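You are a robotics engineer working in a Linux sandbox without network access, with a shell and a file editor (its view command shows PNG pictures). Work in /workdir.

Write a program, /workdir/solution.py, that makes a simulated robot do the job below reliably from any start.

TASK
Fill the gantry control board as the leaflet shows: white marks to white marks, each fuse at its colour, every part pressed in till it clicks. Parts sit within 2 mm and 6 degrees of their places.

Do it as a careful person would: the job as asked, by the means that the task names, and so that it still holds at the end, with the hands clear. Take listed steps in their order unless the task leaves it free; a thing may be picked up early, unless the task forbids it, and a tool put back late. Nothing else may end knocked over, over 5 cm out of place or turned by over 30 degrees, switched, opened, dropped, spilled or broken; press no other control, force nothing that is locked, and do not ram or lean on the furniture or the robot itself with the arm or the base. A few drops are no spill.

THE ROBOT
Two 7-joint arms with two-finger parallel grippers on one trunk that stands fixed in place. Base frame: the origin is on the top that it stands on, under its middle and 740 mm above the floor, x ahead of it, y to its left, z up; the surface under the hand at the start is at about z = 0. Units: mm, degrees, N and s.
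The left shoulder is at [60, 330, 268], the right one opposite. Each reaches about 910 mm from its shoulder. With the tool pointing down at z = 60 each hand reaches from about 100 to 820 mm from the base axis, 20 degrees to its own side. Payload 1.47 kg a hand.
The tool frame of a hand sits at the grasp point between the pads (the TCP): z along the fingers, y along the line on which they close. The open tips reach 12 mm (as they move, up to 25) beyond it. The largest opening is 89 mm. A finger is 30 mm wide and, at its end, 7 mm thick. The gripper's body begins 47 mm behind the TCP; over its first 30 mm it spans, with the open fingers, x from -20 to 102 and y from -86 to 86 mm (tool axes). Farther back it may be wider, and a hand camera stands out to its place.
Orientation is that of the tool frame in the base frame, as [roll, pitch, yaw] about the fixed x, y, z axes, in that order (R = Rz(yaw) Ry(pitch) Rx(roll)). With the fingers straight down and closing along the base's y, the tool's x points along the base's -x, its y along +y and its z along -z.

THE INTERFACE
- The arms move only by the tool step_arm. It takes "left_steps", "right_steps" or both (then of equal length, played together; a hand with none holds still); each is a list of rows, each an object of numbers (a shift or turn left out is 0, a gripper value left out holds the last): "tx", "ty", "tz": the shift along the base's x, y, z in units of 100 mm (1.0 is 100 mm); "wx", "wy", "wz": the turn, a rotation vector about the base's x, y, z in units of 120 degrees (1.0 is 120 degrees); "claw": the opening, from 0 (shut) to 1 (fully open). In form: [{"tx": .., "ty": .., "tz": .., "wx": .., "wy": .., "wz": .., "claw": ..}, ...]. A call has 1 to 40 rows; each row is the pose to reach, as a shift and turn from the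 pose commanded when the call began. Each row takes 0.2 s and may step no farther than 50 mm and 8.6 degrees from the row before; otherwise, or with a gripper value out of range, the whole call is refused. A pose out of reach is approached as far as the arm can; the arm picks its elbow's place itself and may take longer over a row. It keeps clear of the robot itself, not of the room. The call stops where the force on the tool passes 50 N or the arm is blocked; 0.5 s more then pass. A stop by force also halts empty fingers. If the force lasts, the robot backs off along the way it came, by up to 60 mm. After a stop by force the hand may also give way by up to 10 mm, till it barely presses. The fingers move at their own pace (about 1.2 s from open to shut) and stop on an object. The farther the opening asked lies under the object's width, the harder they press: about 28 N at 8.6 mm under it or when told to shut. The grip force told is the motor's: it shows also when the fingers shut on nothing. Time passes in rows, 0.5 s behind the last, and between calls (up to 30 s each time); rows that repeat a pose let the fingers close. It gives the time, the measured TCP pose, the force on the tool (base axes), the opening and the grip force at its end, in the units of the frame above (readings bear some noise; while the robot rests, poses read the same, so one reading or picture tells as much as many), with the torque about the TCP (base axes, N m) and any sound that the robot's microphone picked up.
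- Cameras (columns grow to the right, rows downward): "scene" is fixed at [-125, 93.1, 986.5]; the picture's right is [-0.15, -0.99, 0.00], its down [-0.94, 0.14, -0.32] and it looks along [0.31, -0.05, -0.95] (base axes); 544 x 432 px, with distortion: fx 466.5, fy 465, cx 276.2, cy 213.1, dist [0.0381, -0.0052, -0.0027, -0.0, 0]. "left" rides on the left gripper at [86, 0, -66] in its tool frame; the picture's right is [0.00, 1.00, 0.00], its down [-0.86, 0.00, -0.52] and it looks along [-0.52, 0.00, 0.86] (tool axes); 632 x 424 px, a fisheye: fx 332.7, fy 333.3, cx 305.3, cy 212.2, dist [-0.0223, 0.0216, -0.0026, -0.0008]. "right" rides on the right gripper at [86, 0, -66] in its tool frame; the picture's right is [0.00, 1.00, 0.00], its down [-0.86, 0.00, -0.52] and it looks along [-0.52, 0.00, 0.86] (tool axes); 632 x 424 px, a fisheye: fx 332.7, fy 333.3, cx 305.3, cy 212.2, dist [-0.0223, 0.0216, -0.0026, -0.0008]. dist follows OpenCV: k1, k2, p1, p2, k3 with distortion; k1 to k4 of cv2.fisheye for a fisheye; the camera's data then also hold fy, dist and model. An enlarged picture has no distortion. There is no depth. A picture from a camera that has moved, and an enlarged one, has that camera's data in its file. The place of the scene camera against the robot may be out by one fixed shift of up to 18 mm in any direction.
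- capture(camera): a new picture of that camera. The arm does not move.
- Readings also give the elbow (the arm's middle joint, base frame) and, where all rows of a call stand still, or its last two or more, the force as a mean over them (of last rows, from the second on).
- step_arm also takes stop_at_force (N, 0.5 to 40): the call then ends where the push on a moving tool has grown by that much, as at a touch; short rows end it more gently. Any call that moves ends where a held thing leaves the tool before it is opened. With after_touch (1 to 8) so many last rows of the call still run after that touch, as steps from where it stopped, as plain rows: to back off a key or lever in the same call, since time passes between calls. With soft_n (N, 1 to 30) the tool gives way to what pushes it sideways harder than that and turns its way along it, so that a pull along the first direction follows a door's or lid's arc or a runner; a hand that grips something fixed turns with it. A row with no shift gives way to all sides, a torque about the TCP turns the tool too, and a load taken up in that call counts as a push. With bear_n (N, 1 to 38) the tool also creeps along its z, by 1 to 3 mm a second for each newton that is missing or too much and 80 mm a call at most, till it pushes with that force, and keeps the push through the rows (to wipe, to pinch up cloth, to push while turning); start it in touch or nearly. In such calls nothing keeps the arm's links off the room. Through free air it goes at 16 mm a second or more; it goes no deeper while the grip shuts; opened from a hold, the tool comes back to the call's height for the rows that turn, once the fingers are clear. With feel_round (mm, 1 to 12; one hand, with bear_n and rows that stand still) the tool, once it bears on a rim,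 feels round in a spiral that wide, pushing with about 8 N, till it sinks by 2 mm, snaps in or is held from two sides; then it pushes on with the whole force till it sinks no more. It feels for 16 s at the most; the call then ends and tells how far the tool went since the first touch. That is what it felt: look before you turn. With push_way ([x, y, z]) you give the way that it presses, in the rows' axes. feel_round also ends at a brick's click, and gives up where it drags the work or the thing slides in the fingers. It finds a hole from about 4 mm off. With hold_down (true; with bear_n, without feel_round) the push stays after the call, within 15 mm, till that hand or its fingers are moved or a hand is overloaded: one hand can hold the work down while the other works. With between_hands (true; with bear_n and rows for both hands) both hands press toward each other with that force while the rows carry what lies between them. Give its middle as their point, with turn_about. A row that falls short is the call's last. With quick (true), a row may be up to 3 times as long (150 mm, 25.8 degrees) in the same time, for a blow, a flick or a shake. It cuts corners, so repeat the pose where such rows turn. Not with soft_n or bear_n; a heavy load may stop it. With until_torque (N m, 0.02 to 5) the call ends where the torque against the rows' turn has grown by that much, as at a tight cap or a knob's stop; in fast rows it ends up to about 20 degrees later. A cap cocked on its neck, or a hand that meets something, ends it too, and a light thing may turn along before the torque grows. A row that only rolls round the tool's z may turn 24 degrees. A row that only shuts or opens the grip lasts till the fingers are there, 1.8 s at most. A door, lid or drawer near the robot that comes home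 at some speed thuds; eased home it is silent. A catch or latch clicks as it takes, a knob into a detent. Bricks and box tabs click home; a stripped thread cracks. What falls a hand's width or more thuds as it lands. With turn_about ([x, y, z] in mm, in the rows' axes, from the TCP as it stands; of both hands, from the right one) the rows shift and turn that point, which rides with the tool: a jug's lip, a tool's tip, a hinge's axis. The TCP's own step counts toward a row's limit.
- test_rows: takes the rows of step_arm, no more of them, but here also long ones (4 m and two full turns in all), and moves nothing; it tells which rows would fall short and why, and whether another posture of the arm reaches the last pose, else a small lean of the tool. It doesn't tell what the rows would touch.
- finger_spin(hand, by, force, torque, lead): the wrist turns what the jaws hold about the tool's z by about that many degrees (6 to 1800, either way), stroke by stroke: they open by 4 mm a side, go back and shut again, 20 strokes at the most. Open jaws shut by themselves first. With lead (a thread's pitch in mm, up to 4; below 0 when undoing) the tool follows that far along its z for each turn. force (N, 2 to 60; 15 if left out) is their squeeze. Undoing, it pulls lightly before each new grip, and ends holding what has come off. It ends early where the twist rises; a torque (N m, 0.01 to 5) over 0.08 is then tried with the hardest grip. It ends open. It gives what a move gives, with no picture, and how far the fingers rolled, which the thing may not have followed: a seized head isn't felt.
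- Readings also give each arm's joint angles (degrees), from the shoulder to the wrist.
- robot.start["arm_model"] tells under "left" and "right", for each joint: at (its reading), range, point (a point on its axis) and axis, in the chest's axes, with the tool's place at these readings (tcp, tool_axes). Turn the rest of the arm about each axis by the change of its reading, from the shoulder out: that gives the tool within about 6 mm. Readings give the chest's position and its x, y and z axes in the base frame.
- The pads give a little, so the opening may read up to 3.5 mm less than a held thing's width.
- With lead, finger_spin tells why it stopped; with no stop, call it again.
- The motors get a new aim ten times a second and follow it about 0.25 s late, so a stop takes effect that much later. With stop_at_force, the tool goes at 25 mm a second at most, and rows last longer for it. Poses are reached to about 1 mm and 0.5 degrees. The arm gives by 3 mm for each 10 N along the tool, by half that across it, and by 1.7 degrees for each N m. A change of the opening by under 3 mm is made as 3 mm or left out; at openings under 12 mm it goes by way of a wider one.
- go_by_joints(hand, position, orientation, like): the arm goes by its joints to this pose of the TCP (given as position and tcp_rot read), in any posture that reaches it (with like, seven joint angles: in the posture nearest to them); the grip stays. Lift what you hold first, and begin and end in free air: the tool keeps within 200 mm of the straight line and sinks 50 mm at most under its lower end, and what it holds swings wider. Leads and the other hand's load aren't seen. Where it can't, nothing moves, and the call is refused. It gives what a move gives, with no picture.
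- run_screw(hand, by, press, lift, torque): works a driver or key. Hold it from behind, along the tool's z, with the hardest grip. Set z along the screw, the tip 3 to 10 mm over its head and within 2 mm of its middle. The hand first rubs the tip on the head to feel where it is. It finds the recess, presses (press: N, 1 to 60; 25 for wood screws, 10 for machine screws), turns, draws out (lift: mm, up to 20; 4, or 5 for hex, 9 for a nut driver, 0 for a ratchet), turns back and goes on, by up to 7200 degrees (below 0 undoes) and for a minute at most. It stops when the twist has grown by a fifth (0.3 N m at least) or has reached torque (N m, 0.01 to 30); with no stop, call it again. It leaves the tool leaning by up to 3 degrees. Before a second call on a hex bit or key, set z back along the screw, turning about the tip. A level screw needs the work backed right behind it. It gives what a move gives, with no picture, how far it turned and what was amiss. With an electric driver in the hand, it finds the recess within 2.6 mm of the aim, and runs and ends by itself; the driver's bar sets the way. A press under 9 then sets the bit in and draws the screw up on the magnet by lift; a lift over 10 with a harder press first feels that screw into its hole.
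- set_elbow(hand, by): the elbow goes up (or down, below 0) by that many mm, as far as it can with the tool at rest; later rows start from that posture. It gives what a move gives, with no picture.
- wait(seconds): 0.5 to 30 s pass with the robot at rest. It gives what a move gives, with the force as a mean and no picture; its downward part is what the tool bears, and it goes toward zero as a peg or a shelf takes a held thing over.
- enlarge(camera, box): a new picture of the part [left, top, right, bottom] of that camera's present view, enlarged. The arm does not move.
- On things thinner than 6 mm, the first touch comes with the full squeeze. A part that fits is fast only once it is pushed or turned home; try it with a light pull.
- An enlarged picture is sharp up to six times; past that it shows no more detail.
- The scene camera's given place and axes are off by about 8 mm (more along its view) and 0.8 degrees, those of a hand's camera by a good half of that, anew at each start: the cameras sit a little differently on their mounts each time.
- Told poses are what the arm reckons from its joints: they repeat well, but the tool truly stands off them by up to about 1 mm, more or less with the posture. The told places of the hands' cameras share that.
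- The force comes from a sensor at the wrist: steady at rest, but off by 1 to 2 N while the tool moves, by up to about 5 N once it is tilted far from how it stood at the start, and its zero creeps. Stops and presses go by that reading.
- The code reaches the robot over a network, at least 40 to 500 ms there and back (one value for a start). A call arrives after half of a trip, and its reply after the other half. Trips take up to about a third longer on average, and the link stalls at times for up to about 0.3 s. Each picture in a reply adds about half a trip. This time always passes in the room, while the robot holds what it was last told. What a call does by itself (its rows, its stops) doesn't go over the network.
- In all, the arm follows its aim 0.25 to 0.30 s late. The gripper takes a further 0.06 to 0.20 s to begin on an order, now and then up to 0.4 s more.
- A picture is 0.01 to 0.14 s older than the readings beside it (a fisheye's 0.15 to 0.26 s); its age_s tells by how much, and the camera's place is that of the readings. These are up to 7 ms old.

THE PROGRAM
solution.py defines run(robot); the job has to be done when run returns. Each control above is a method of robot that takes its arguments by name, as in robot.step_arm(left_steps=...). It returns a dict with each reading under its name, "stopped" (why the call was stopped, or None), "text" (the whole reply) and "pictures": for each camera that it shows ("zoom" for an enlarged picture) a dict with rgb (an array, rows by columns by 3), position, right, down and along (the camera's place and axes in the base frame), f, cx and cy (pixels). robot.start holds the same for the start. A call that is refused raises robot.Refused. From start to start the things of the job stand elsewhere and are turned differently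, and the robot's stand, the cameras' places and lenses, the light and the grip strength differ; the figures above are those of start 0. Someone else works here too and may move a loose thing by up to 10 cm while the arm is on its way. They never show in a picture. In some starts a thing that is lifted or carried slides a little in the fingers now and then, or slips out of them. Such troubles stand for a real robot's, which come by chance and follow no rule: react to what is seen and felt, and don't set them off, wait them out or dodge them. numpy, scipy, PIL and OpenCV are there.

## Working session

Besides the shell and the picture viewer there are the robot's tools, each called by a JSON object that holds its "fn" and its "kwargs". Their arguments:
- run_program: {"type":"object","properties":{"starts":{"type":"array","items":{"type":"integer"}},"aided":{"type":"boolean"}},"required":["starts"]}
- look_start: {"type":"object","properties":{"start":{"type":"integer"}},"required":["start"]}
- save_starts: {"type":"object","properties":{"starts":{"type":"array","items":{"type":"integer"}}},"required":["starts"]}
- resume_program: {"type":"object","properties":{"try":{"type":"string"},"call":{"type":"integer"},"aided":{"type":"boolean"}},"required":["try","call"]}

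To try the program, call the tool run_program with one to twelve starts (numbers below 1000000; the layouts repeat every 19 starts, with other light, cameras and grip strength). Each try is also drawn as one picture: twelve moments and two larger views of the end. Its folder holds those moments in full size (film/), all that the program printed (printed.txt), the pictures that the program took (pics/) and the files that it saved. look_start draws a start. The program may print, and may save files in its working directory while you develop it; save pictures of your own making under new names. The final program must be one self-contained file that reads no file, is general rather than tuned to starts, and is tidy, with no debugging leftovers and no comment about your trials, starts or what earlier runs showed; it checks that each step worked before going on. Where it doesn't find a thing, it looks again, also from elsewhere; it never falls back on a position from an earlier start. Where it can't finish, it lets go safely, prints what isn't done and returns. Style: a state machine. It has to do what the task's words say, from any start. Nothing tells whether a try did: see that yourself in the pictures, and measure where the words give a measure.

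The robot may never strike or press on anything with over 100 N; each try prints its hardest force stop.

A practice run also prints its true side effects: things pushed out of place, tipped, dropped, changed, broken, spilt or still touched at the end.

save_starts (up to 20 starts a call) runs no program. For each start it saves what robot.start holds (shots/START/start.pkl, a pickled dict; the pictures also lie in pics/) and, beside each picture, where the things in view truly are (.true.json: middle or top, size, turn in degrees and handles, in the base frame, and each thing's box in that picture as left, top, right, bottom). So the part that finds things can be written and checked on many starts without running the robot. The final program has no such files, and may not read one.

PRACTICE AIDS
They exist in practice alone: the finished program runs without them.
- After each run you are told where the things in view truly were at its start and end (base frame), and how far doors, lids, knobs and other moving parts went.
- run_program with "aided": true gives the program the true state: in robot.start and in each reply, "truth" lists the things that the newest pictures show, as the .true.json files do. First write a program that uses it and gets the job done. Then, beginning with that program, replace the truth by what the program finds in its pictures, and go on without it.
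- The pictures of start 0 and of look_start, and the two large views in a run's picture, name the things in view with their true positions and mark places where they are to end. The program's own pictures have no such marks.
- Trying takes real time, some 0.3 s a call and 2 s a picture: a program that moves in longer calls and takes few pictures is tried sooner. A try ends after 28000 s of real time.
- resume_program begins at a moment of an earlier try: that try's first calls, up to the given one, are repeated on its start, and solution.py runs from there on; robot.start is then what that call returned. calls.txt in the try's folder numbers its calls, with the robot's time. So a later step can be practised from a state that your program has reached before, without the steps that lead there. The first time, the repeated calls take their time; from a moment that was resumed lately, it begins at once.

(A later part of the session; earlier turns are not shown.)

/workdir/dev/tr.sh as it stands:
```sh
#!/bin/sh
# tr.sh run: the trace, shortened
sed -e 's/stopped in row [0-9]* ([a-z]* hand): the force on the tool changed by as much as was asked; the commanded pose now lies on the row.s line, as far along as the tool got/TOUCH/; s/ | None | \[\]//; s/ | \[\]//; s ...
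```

View /workdir/runs/031_start50/film.png

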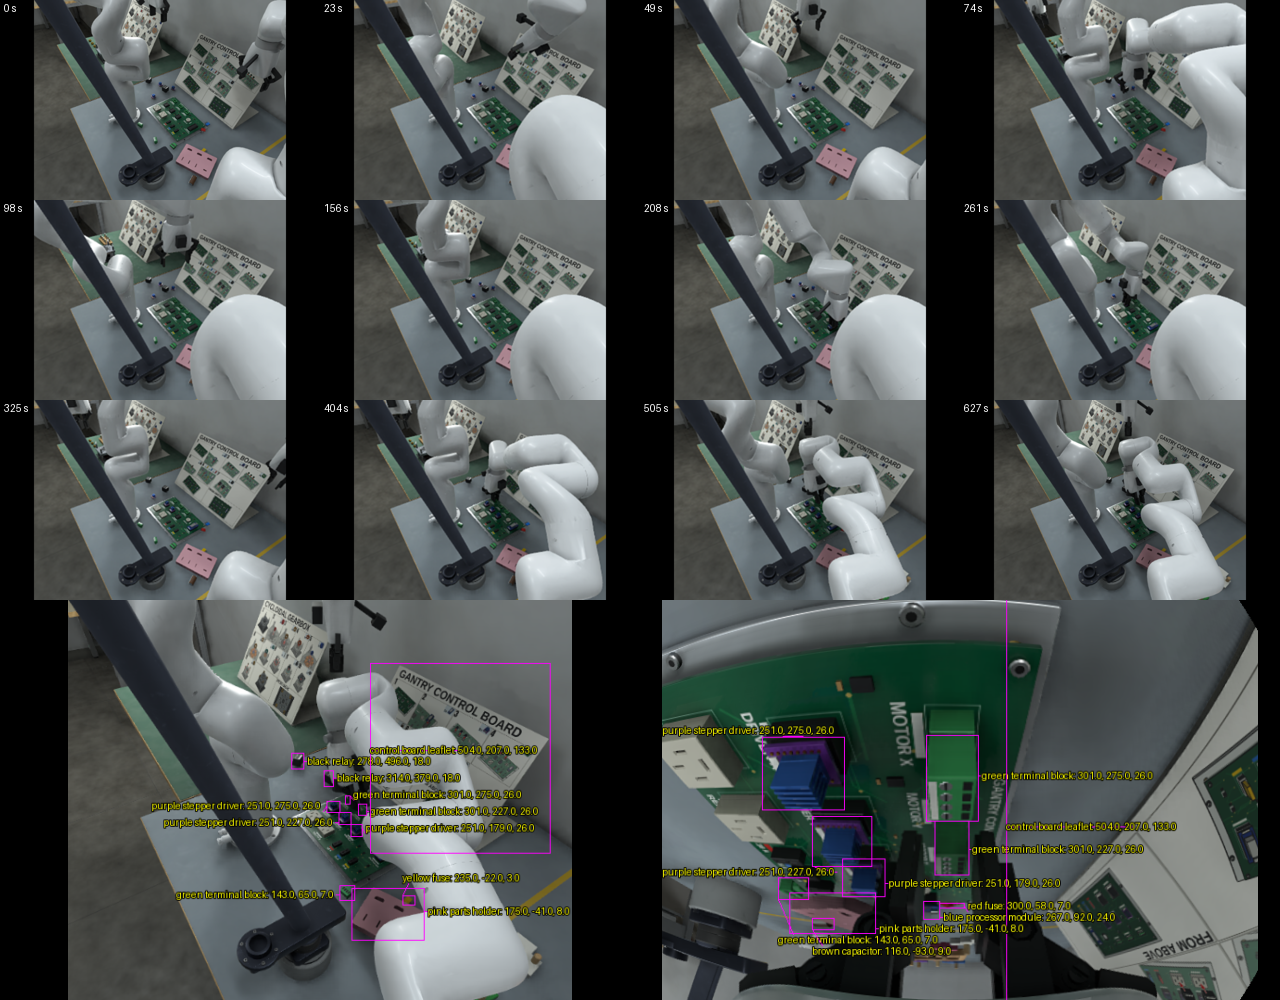

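```bash
cd /workdir; grep -A16 -m1 BUG runs/031_start50/trace.txt | cut -c1-160; dev/tr.sh 031_start50 | grep -v "{} pos" | grep -A14 "locate MOTOR Y" | cut -c1-240 | head -40;  echo; dev/tr.sh 031_start41 | grep -v "{} pos" | sed -n '/locate MOTOR Z/,/locate 2200/p' | cut -c1-250 | head -120
```

```text
  BUG Traceback (most recent call last):
  File "solution.py", line 2552, in w
    try: return f()
                ~^^
  File "solution.py", line 2267, in survey
    self.scout.survey()
    ~~~~~~~~~~~~~~~~~^^
  File "solution.py", line 1641, in survey
    self.bench.holder = find_flat(views, HOLDER)
                        ~~~~~~~~~^^^^^^^^^^^^^^^
  File "solution.py", line 1318, in find_flat
    worth, pose = max(fits, key=lambda fit: fit[0])
                  ~~~^^^^^^^^^^^^^^^^^^^^^^^^^^^^^^
ValueError: max() iterable argument is empty

[S708 c313 t=627 real=1082] recover PROCESSOR
[S709 c313 t=627 real=1082] locate PROCESSOR
[S54 c234 t=409 real=556] locate MOTOR Y
[S55 c234 t=409 real=556] approach MOTOR Y
 plan [78.22 231.89 11.96] ('right', 6.4, 'hold0 w13 +13 z[0. -0.41 -0.91] x[0. 0.91 -0.41] tip[0. 5.8 6.27] A147')
[S56 c237 t=419 real=564] aim MOTOR Y
 followed#47 terminal block worth 0.66 sup 0.84 moved [0.32 0.8 0.21] turned [0.19 -0.24 -0.01]
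[S57 c239 t=421 real=567] pick MOTOR Y
 #242 right {'saf': 4.0} pos [83.9, 217.8, 36.7] F [0.2, 0.5, 0.7] w 25.9 g 0.1
[S58 c245 t=430 real=577] route MOTOR Y
 held#48 terminal block worth 0.60 sup 0.82 moved [0.06 -0.17 0.02] turned [-0.01 0.33 0.14]
[S59 c247 t=431 real=579] insert MOTOR Y
 REFUSED go_by_joints left it found no way there; n from [61.5 751.5 302.3] [-83. -0. -7. 103. 0. 90. -44.] to [366.03 441.32 318.21] [-20. -30. 0. 130. 0. 80. -44.]
 REFUSED go_by_joints left it found no way there; n from [276.2 634.1 318.9] [-52. -15. -3. 116. 0. 85. -44.] to [366.03 441.32 318.21] [-20. -30. 0. 130. 0. 80. -44.]
 REFUSED go_by_joints left it found no way there; n from [276.2 634.1 318.9] [-52. -15. -3. 116. 0. 85. -44.] to [337.65 541.24 320.73] [-36. -23. -1. 123. 0. 83. -44.]
 REFUSED go_by_joints left it found no way there; n from [339.1 540.8 320.7] [-43. -22. 5. 123. 2. 83. -46.] to [366.03 441.32 318.21] [-20. -30. 0. 130. 0. 80. -44.]
 REFUSED go_by_joints left it found no way there; n from [339.1 540.8 320.7] [-43. -22. 5. 123. 2. 83. -46.] to [356.38 491.25 320.2] [-32. -26. 2. 127. 1. 81. -45.]
--
[S861 c313 t=627 real=1192] locate MOTOR Y
 TROUBLE the left camera cannot be turned on [142. 64. 7.]
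[S862 c313 t=627 real=1193] recover MOTOR Y
[S863 c313 t=627 real=1193] locate MOTOR Y
 TROUBLE the left camera cannot be turned on [142. 64. 7.]
[S864 c313 t=627 real=1193] recover MOTOR Y
[S865 c313 t=627 real=1193] locate MOTOR Y
 TROUBLE the left camera cannot be turned on [142. 64. 7.]
[S866 c313 t=627 real=1194] recover MOTOR Y
[S867 c313 t=627 real=1194] locate MOTOR Y
 TROUBLE the left camera cannot be turned on [142. 64. 7.]
[S868 c313 t=627 real=1194] recover MOTOR Y
[S869 c313 t=627 real=1194] locate MOTOR Y
 TROUBLE the left camera cannot be turned on [142. 64. 7.]
[S870 c313 t=627 real=1194] recover MOTOR Y
[S871 c313 t=627 real=1194] locate MOTOR Y
 TROUBLE the left camera cannot be turned on [142. 64. 7.]
[S872 c313 t=627 real=1195] recover MOTOR Y
[S873 c313 t=627 real=1195] locate MOTOR Y
 TROUBLE the left camera cannot be turned on [142. 64. 7.]
[S874 c313 t=627 real=1195] recover MOTOR Y
[S875 c313 t=627 real=1195] locate MOTOR Y
 TROUBLE the left camera cannot be turned on [142. 64. 7.]
[S876 c313 t=627 real=1196] recover MOTOR Y

[S71 c309 t=449 real=648] locate MOTOR Z
 inspect [347.66 73.96 28.43] (([352.58, 76.21, 33.74]), ([0.07, -0.03, 1.]), 0.44)
[S72 c315 t=456 real=663] approach MOTOR Z
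 plan [352.58 76.21 34.45] ('left', 0.8, 'hold0 w13 +13 z[0. 0.03 -1.] x[0. 1. 0.03] tip[0. -0.04 9.03] A147')
[S73 c317 t=461 real=667] aim MOTOR Z
 followed#65 terminal block worth 0.45 sup 0.57 moved [-2.1 5.82 -0.09] turned [0.25 0.01 1.78]
[S74 c319 t=462 real=669] approach MOTOR Z
 plan [350.48 82.03 34.36] ('left', 0.7, 'hold1 w22 +13 z[-0.07 0. -1.] x[-1. 0. 0.07] tip[-0.02 0. 7.68] A105')
[S75 c321 t=470 real=674] aim MOTOR Z
 followed#66 terminal block worth 0.39 sup 0.58 moved [-4.04 -4.96 -0.04] turned [-0.23 0.37 -3.21]
[S76 c323 t=471 real=677] approach MOTOR Z
 plan [346.44 77.08 34.39] ('left', 0.5, 'hold0 w13 +13 z[0. 0.03 -1.] x[0. 1. 0.03] tip[0. 0. 7.89] A176')
[S77 c325 t=479 real=682] aim MOTOR Z
 followed#67 terminal block worth 0.43 sup 0.54 moved [3.97 5.2 -0.14] turned [0.28 -0.04 2.83]
[S78 c327 t=480 real=685] approach MOTOR Z
 plan [350.41 82.28 34.28] ('left', 0.7, 'hold1 w22 +13 z[-0.06 0. -1.] x[-1. 0. 0.06] tip[-0.02 0. 7.64] A105')
[S79 c329 t=488 real=691] aim MOTOR Z
 followed#68 terminal block worth 0.39 sup 0.58 moved [-4.18 -5.17 -0.06] turned [-0.16 0.17 -2.93]
[S80 c331 t=489 real=693] approach MOTOR Z
 plan [346.24 77.11 34.35] ('left', 0.5, 'hold0 w13 +13 z[0. 0.03 -1.] x[0. 1. 0.03] tip[0. 0. 7.86] A176')
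[S81 c333 t=497 real=699] aim MOTOR Z
 followed#69 terminal block worth 0.43 sup 0.54 moved [4.21 5.43 -0.14] turned [0.28 -0.02 2.74]
[S82 c335 t=498 real=701] approach MOTOR Z
 plan [350.45 82.54 34.26] ('left', 0.7, 'hold1 w22 +13 z[-0.06 0. -1.] x[-1. 0. 0.06] tip[-0.01 0. 7.91] A104')
[S83 c337 t=506 real=706] aim MOTOR Z
 followed#70 terminal block worth 0.41 sup 0.59 moved [-4.1 -5.19 -0.06] turned [-0.13 0.19 -2.74]
[S84 c339 t=508 real=708] approach MOTOR Z
 plan [346.35 77.35 34.32] ('left', 0.5, 'hold0 w13 +13 z[0. 0.03 -1.] x[0. 1. 0.03] tip[0. 0. 7.84] A176')
[S85 c341 t=516 real=713] aim MOTOR Z
 followed#71 terminal block worth 0.44 sup 0.55 moved [4.3 5.2 -0.15] turned [0.25 0.01 2.49]
[S86 c343 t=517 real=715] approach MOTOR Z
 plan [350.66 82.55 34.22] ('left', 0.7, 'hold1 w22 +13 z[-0.06 0. -1.] x[1. 0. -0.06] tip[-0.01 0. 7.89] A104')
[S87 c345 t=522 real=719] aim MOTOR Z
 followed#72 terminal block worth 0.40 sup 0.53 moved [5.84 -3.89 -0.05] turned [0.12 0.1 -0.02]
[S88 c347 t=523 real=721] approach MOTOR Z
 plan [356.49 78.66 34.3] ('left', 0.8, 'hold0 w13 +13 z[0. 0.02 -1.] x[0. 1. 0.02] tip[0. -0.03 9.2] A147')
[S89 c349 t=527 real=724] aim MOTOR Z
 followed#73 terminal block worth 0.44 sup 0.58 moved [-5.76 4.04 -0.14] turned [0.13 -0.1 0.33]
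[S90 c351 t=528 real=727] approach MOTOR Z
 plan [350.73 82.7 34.19] ('left', 0.7, 'hold1 w22 +13 z[-0.06 0. -1.] x[-1. 0. 0.06] tip[-0.01 0. 7.89] A104')
[S91 c353 t=536 real=732] aim MOTOR Z
 followed#74 terminal block worth 0.40 sup 0.59 moved [-4.4 -5.49 -0.05] turned [-0.1 0.36 -2.25]
[S92 c355 t=538 real=734] approach MOTOR Z
 plan [346.33 77.21 34.27] ('left', 0.5, 'hold0 w13 +13 z[0. 0.02 -1.] x[0. 1. 0.02] tip[0. -0. 8.05] A176')
[S93 c357 t=546 real=740] aim MOTOR Z
 followed#75 terminal block worth 0.46 sup 0.56 moved [4.03 5.18 -0.16] turned [0.23 -0.05 1.78]
[S94 c359 t=547 real=742] approach MOTOR Z
 plan [350.37 82.39 34.13] ('left', 0.8, 'hold0 w13 +13 z[0. 0.02 -1.] x[0. 1. 0.02] tip[0. -0.02 8.87] A147')
[S95 c361 t=549 real=744] aim MOTOR Z
 followed#76 terminal block worth 0.47 sup 0.59 moved [0.15 0.1 -0.05] turned [0.14 0.08 0.82]
[S96 c363 t=550 real=746] pick MOTOR Z
 #366 left {'saf': 4.0} pos [349.1, 83.0, 64.1] F [0.3, 0.5, 0.2] w 26.0 g 0.0
 TROUBLE the left fingers shut to 0 mm and not on the terminal block
[S97 c368 t=556 real=750] recover MOTOR Z
[S98 c368 t=556 real=750] locate MOTOR Z
 inspect [350.52 82.49 34.22] None
[S99 c378 t=569 real=774] locate MOTOR Z
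 inspect [359.97 146. 19.] None
[S100 c384 t=576 real=788] locate MOTOR Z
 inspect [313.99 49.08 19.] None
[S101 c390 t=585 real=800] locate MOTOR Z
 inspect [321.58 88.35 19.] None
[S102 c396 t=593 real=811] locate MOTOR Z
[S103 c396 t=593 real=811] survey MOTOR Z
[S104 c433 t=637 real=875] locate MOTOR Z
 inspect [392.95 -22.41 6.54] (([391.7 , -20.96, 8.3]), ([0.98, -0.18, 0.06]), 0.57)
[S105 c439 t=657 real=895] approach MOTOR Z
 plan [391.7 -20.96 8.55] ('right', 7.1, 'hold1 w22 +13 z[-1. 0. -0.06] x[-0.06 0. 1.] tip[2.27 0. -9.4] A25')
[S106 c442 t=670 real=916] aim MOTOR Z
 followed#100 terminal block worth 0.71 sup 0.83 moved [-0.5 0.1 0.03] turned [-0.04 0.31 0.15]
[S107 c444 t=671 real=918] pick MOTOR Z
 #447 right {'saf': 4.0} pos [399.4, -32.6, 34.6] F [0.6, 0.3, 0.1] w 34.9 g 0.1
[S108 c450 t=678 real=925] route MOTOR Z
 held#101 terminal block worth 0.59 sup 0.82 moved [-0.02 -0.16 -0.06] turned [0.22 -0.02 -0.07]
 meeting hold1 w22 +13 z[-1. 0. -0.06] x[-0.06 0. 1.] tip[2.12 0.14 -9.46] A27 -> hold0 w13 +11 z[0. 0. -1.] x[0. 1. 0.] tip[0. 0. 9.5] A147 [('right', ([290.05, -169.23, 94.21]), ([0. , 0.67, -0.75])), ('left', ([290., -120., 105.]), ([0. , -0.71, -
[S109 c452 t=679 real=927] pass_over MOTOR Z
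 followed#102 terminal block worth 0.51 sup 0.88 moved [1.31 2.59 0.1] turned [-0.29 -1.05 0.81]
 TROUBLE the terminal block has slid in the right hand
[S110 c459 t=690 real=938] recover MOTOR Z
[S111 c460 t=691 real=939] route MOTOR Z
 held#103 terminal block worth 0.68 sup 0.82 moved [0.04 -0.15 -0.02] turned [0.2 0.03 -0.09]
 meeting hold1 w22 +13 z[-1. 0. -0.06] x[-0.06 0. 1.] tip[2.11 0.12 -9.5] A27 -> hold0 w13 +11 z[0. 0. -1.] x[0. 1. 0.] tip[0. 0. 9.22] A147 [('right', ([290.04, -49.05, 94.38]), ([0. , 0.67, -0.75])), ('left', ([290., 0., 105.]), ([0. , -0.71, -0.71
[S112 c462 t=692 real=942] pass_over MOTOR Z
 followed#104 terminal block worth 0.50 sup 0.87 moved [1.25 2.59 0.37] turned [0.1 -1.23 1.03]
 TROUBLE the terminal block has slid in the right hand
[S113 c470 t=705 real=957] recover MOTOR Z
[S114 c471 t=706 real=957] lay_down MOTOR Z
 #475 right {'saf': 4.0} pos [340.0, -160.0, 33.6] F [0.1, -0.4, 1.2] w 22.0 g 28.3 | TOUCH
[S115 c478 t=719 real=970] locate MOTOR Z
 inspect [326.5 -160.05 7.13] (([327.24, -159.73, 6.85]), ([1., 0., 0.]), 0.65)
[S116 c484 t=726 real=980] approach MOTOR Z
 plan [327.24 -159.73 6.52] ('right', 4.8, 'hold1 w22 +13 z[-1. 0. -0.] x[0. 0. -1.] tip[-4.45 0. -9.51] A56')
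[S117 c487 t=736 real=989] aim MOTOR Z
 followed#107 terminal block worth 0.50 sup 0.85 moved [-1.31 -0.12 0.] turned [0.07 -0.17 -0.02]
[S118 c489 t=737 real=991] pick MOTOR Z
 #492 right {'saf': 4.0} pos [339.8, -159.8, 27.2] F [0.3, 0.0, -0.5] w 34.9 g 0.0
[S119 c495 t=744 real=998] route MOTOR Z
 held#108 terminal block worth 0.40 sup 0.83 moved [-0.19 0.11 -0.29] turned [-0.05 0.64 0.05]
 meeting hold1 w22 +13 z[-1. 0. 0.01] x[-0.01 0. -1.] tip[-4.49 0.13 -9.73] A56 -> hold0 w13 +11 z[0. 0. -1.] x[0. 1. 0.] tip[0. 0. 8.09] A176 [('right', ([290.11, -164.95, 89.2]), ([0. , 0.71, -0.7])), ('left', ([290., -120., 105.]), ([0. , -0.71, -
[S120 c497 t=745 real=1001] pass_over MOTOR Z
 followed#109 terminal block worth 0.53 sup 0.90 moved [0.08 1.33 -0.73] turned [-0.16 -0.15 0.64]
 #507 left {'saf': 4.0} pos [290.6, -118.6, 104.5] F [0.9, 0.6, 0.0] w 22.8 g 0.0
[S121 c510 t=764 real=1021] route MOTOR Z
 held#110 terminal block worth 0.47 sup 0.79 moved [0.17 -0.14 0.17] turned [0.13 -0.16 -0.17]
[S122 c512 t=765 real=1024] insert MOTOR Z
 TROUBLE the left hand was stopped (left hand): the held thing left the tool; the commanded pose is now the measured one
[S123 c514 t=771 real=1030] recover MOTOR Z
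[S124 c518 t=775 real=1032] search MOTOR Z
[S125 c522 t=781 real=1042] locate MOTOR Z
 inspect [367.88 -7.74 18.48] None
[S126 c529 t=793 real=1056] locate MOTOR Z
 inspect [298. -23.32 19.] None
[S127 c537 t=802 real=1067] locate MOTOR Z
 inspect [353.87 24.14 29.] None
[S128 c546 t=819 real=1082] locate MOTOR Z
 inspect [227.5 -70.11 19.] None
[S129 c554 t=832 real=1098] locate MOTOR Z
[S130 c554 t=832 real=1098] survey MOTOR Z
[S131 c593 t=888 real=1172] locate MOTOR Z
 inspect [326.06 130.4 18.46] None
```

```bash
cd /workdir; wc -l src/*.py; ls dev; ls runs | tail -30; nproc
```

```text
   107 src/a_geometry.py
   176 src/b_shape.py
   185 src/c_kit.py
   154 src/d_vision.py
   123 src/e_body.py
   154 src/f_rig.py
   269 src/g_bench.py
   404 src/h_finding.py
   142 src/i_scout.py
   252 src/j_grasp.py
   246 src/k_hands.py
   229 src/l_job.py
  2441 total
__pycache__
at.py
ba0.py
build.sh
ed.py
fb.py
fitdims.py
fp.py
go.sh
h.py
kin0.py
lib.py
mont.py
show.py
spy.py
sum.sh
t_bench.py
t_cal.py
t_flat.py
t_follow.py
t_held.py
t_ik.py
t_kin.py
t_lean.py
t_m.py
t_miss.py
t_moves.py
t_park.py
t_parts.py
t_parts2.py
t_plan.py
t_r8.py
t_roll.py
t_self.py
t_self2.py
t_state.py
t_stock.py
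t_stripe.py
t_stripe2.py
t_stripe3.py
t_why.py
t_x.py
t_y.py
tab.py
tr.sh
x.sh
x_ref.py
x_round.py
x_scan.py
x_self.py
x_survey.py
024_start1
025_start1
026_start0
027_start1
028_start22
028_start25
029_start27
029_start30
029_start31
029_start37
030_start40
030_start46
030_start47
030_start48
030_start51
030_start53
030_start54
030_start55
031_start38
031_start39
031_start41
031_start42
031_start43
031_start44
031_start45
031_start49
031_start50
031_start52
031_start56
031_start65
2
```

```bash
cd /workdir; cat src/l_job.py
```

```text
# --------------------------------------------------------------- the job

@dataclass
class Effort:
    """What has been spent on the present step."""
    states: int = 0
    mishaps: int = 0
    misses: int = 0
    tours: int = 0
    presses: int = 0


class Job:
    """The state machine: each state is a method that gives the next state."""

    MOST = Effort(states=90, mishaps=3, misses=4, tours=3, presses=2)
    MOST_REVIEWS = 5
    # How high a seated part may seem to stand, without and with a click.
    HOME = (2.0, 3.0)

    def __init__(self, robot):
        self.rig, self.bench = Rig(robot), Bench()
        self.mover = Mover(self.rig, self.bench)
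        self.scout, self.planner = Scout(self.mover), Planner(self.mover)
        self.hands = Hands(self.mover, self.scout, self.planner)
        self.socket = self.part = self.move = self.taking = self.last_seen = None
        self.agenda, self.done, self.reviews = list(SOCKETS), [], 0
        self.spent, self.clicked = Effort(), False

    def run(self):
        state = self.begin
        while state:
            self.spent.states += 1
            if self.spent.states == self.MOST.states:
                state = self.give_up
            elif self.spent.states == self.MOST.states + 10:
                state = self.finish
            try:
                state = state()
            except (Trouble, ArithmeticError, LookupError, ValueError, cv2.error) as trouble:
                print(f'{self.socket.name if self.socket else "Survey"}: {trouble}.')
                state = self.recover

    def begin(self):
        for hand in HANDS:
            works(self.rig.glide, hand, moved(self.rig.tool(hand), max(0, 320 - self.rig.tool(hand)[2, 3]) * Z))
        return self.survey

    def survey(self):
        if self.spent.tours == self.MOST.tours:
            return self.give_up
        self.spent.tours, self.spent.misses = self.spent.tours + 1, 0
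        self.scout.survey()
        return self.locate if self.socket else self.choose

    def choose(self):
        """Turn to the leaflet's next step."""
        self.socket = self.part = self.move = None
        self.spent, self.clicked = Effort(), False
        self.planner.barred.clear()
        if self.rig.pops or not self.agenda:
            return self.review if self.reviews < self.MOST_REVIEWS else self.finish
        self.socket = self.agenda.pop(0)
        return self.verify if self.socket in self.bench.seated else self.locate

    def review(self):
        """Look over the seated parts again, at the end or when one was heard to come out.
        Those that may have come loose are taken up anew, and so are the steps that failed."""
        pops, self.rig.pops, self.reviews = self.rig.pops, [], self.reviews + 1
        self.done = [socket for socket in self.done
                     if all(norm((self.bench.seated[socket].middle - pop)[:2]) > 70 for pop in pops)
                     and any(height < self.HOME[True] for height in self.hands.heights(socket))]
        self.agenda = [socket for socket in SOCKETS if socket not in self.done]
        return self.choose if self.agenda else self.finish

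    def locate(self):
        """Choose the loose part to take next, and measure it closely unless it plainly stands upright.
        What lies close to the socket goes first, as it could not be got at later."""
        kind, self.move = self.socket.kind, None
        parts = (self.spent.mishaps < self.MOST.mishaps and self.bench.crowding(self.socket)
                 or [part for part in self.bench.loose if part.kind is kind]
                 or [part for part in self.bench.doubtful if part.kind is kind])
        if not parts or self.spent.misses == self.MOST.misses:
            return self.survey
        self.part = max(parts, key=lambda part: (part.kind is not kind, part.worth))
        self.part = self.scout.confirmed(self.part, self.spent.mishaps > 0)
        self.spent.misses = 0 if self.part else self.spent.misses + 1
        return self.approach if self.part else self.locate

    def search(self):
        self.spent.mishaps += 1
        self.scout.search_near(self.last_seen)
        return self.locate

    def approach(self):
        self.move = self.planner.picking(self.part, self.socket if self.part.kind is self.socket.kind else None)
        if not self.move:
            return self.make_room
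        if works(self.hands.hover, self.move):
            return self.aim
        self.planner.bar(self.move, 25.0)
        return self.approach

    def make_room(self):
        """The fingers cannot get round the part, so its nearest neighbour is moved first."""
        self.planner.barred.clear()
        distances = {other: norm(other.middle - self.part.middle) for other in self.bench.loose if other is not self.part}
        if min(distances.values(), default=np.inf) > 80:
            raise Trouble(f'the fingers have no room round the {self.part.kind.name}')
        self.part = self.scout.confirmed(min(distances, key=distances.get), True)
        return self.approach if self.part else self.locate

    def aim(self):
        """Measure the part once more from the fingers' place over it."""
        part = self.part
        seen = self.hands.sight_loose(self.move.hand, part)
        if not seen:
            self.planner.bar(self.move)
            part.worth, self.last_seen = 0.1, part.middle
            return self.search
        distance, angle = gap(part.pose, seen.pose)
        part.pose = seen.pose
        return self.pick if distance < 2.5 and angle < 12 else self.approach

    def pick(self):
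        self.hands.pick(self.part, self.move)
        return self.route

    def route(self):
        """See how the part sits in the fingers, and choose its way from there."""
        hands, obstacles, self.move = self.hands, self.bench.obstacles(), None
        shows = hands.sight_held()
        self.spent.mishaps += not shows
        if not shows or hands.kind is not self.socket.kind:
            return self.lay_down
        self.move = self.planner.seating(hands.hand, hands.grasp, self.socket, obstacles)
        if self.move:
            return self.insert
        for taken in self.planner.takings(hands.hand, hands.grasp, self.socket, obstacles)[:2]:
            self.move, self.taking = self.planner.meeting(hands.hand, hands.grasp, taken) or (None, None)
            if self.move:
                return self.pass_over
        return self.lay_down

    def pass_over(self):
        self.hands.pass_over(self.move, self.taking)
        return self.route

    def lay_down(self):
        hands = self.hands
        self.move = self.planner.setting_down(hands.hand, hands.kind, hands.grasp)
        if not self.move:
            raise Trouble('there is no free spot on the table')
        self.part = hands.lay_down(self.move)
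        return self.locate if self.spent.states < self.MOST.states else self.give_up

    def insert(self):
        self.clicked = self.hands.insert(self.socket, self.move)
        return self.release

    def release(self):
        """Leave the part in its socket."""
        self.bench.seated[self.socket] = Part(self.socket.kind, self.bench.board @ self.socket.seat)
        self.part = self.move = None
        self.spent.presses = 0
        self.hands.let_go(7)
        return self.verify

    def verify(self):
        """A part is home when it has clicked, or been pressed once more, and shows at
        the height of its seat. One that will not go home is taken for a loose one."""
        height = next(self.hands.heights(self.socket), None)
        if height is not None and height < self.HOME[self.clicked] and (self.clicked or self.spent.presses):
            self.done.append(self.socket)
            return self.choose
        if height is not None and self.spent.presses < self.MOST.presses:
            return self.press
        self.last_seen, self.clicked = self.bench.seated.pop(self.socket).middle, False
        return self.search

    def press(self):
        self.spent.presses += 1
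        self.move = self.planner.pressing(self.socket)
        if self.move:
            self.clicked |= self.hands.press_home(self.move)
        return self.verify

    def recover(self):
        """Go on from what the hands now hold."""
        hands, move, self.move = self.hands, self.move, None
        if not self.socket:
            return self.begin
        if hands.grasp and self.rig.grip(hands.hand, 0) < 1.0:
            self.last_seen = hands.held().middle
            if norm(hands.held().pose[:3, 3] - apply(self.bench.board, self.socket.seat[:3, 3])) < 20:
                return self.release
            hands.let_go(20)
            return self.search
        self.spent.mishaps += 1
        if move:
            self.planner.bar(move)
        if hands.grasp:
            return self.route if self.spent.mishaps % self.MOST.mishaps and hands.grips(hands.hand, hands.grasp.hold) else self.lay_down
        if self.part:
            self.part.worth = 0.0
        return self.verify if self.socket in self.bench.seated else self.locate

    def give_up(self):
        self.spent.states = max(self.spent.states, self.MOST.states)
        if self.hands.grasp:
            return self.lay_down
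        return self.choose if self.socket else self.finish

    def finish(self):
        """Leave the hands empty and clear of the work, and tell what is not done."""
        steps = [self.hands.lower_and_let_go] if self.hands.grasp else []
        for step in steps + [partial(self.mover.park, hand) for hand in HANDS]:
            try:
                step()
            except Trouble as trouble:
                print(f'Finish: {trouble}.')
        missing = [socket.name for socket in SOCKETS if socket not in self.done]
        print('Not done: ' + ', '.join(missing) if missing else 'All parts are seated.')


def run(robot):
    Job(robot).run()
```

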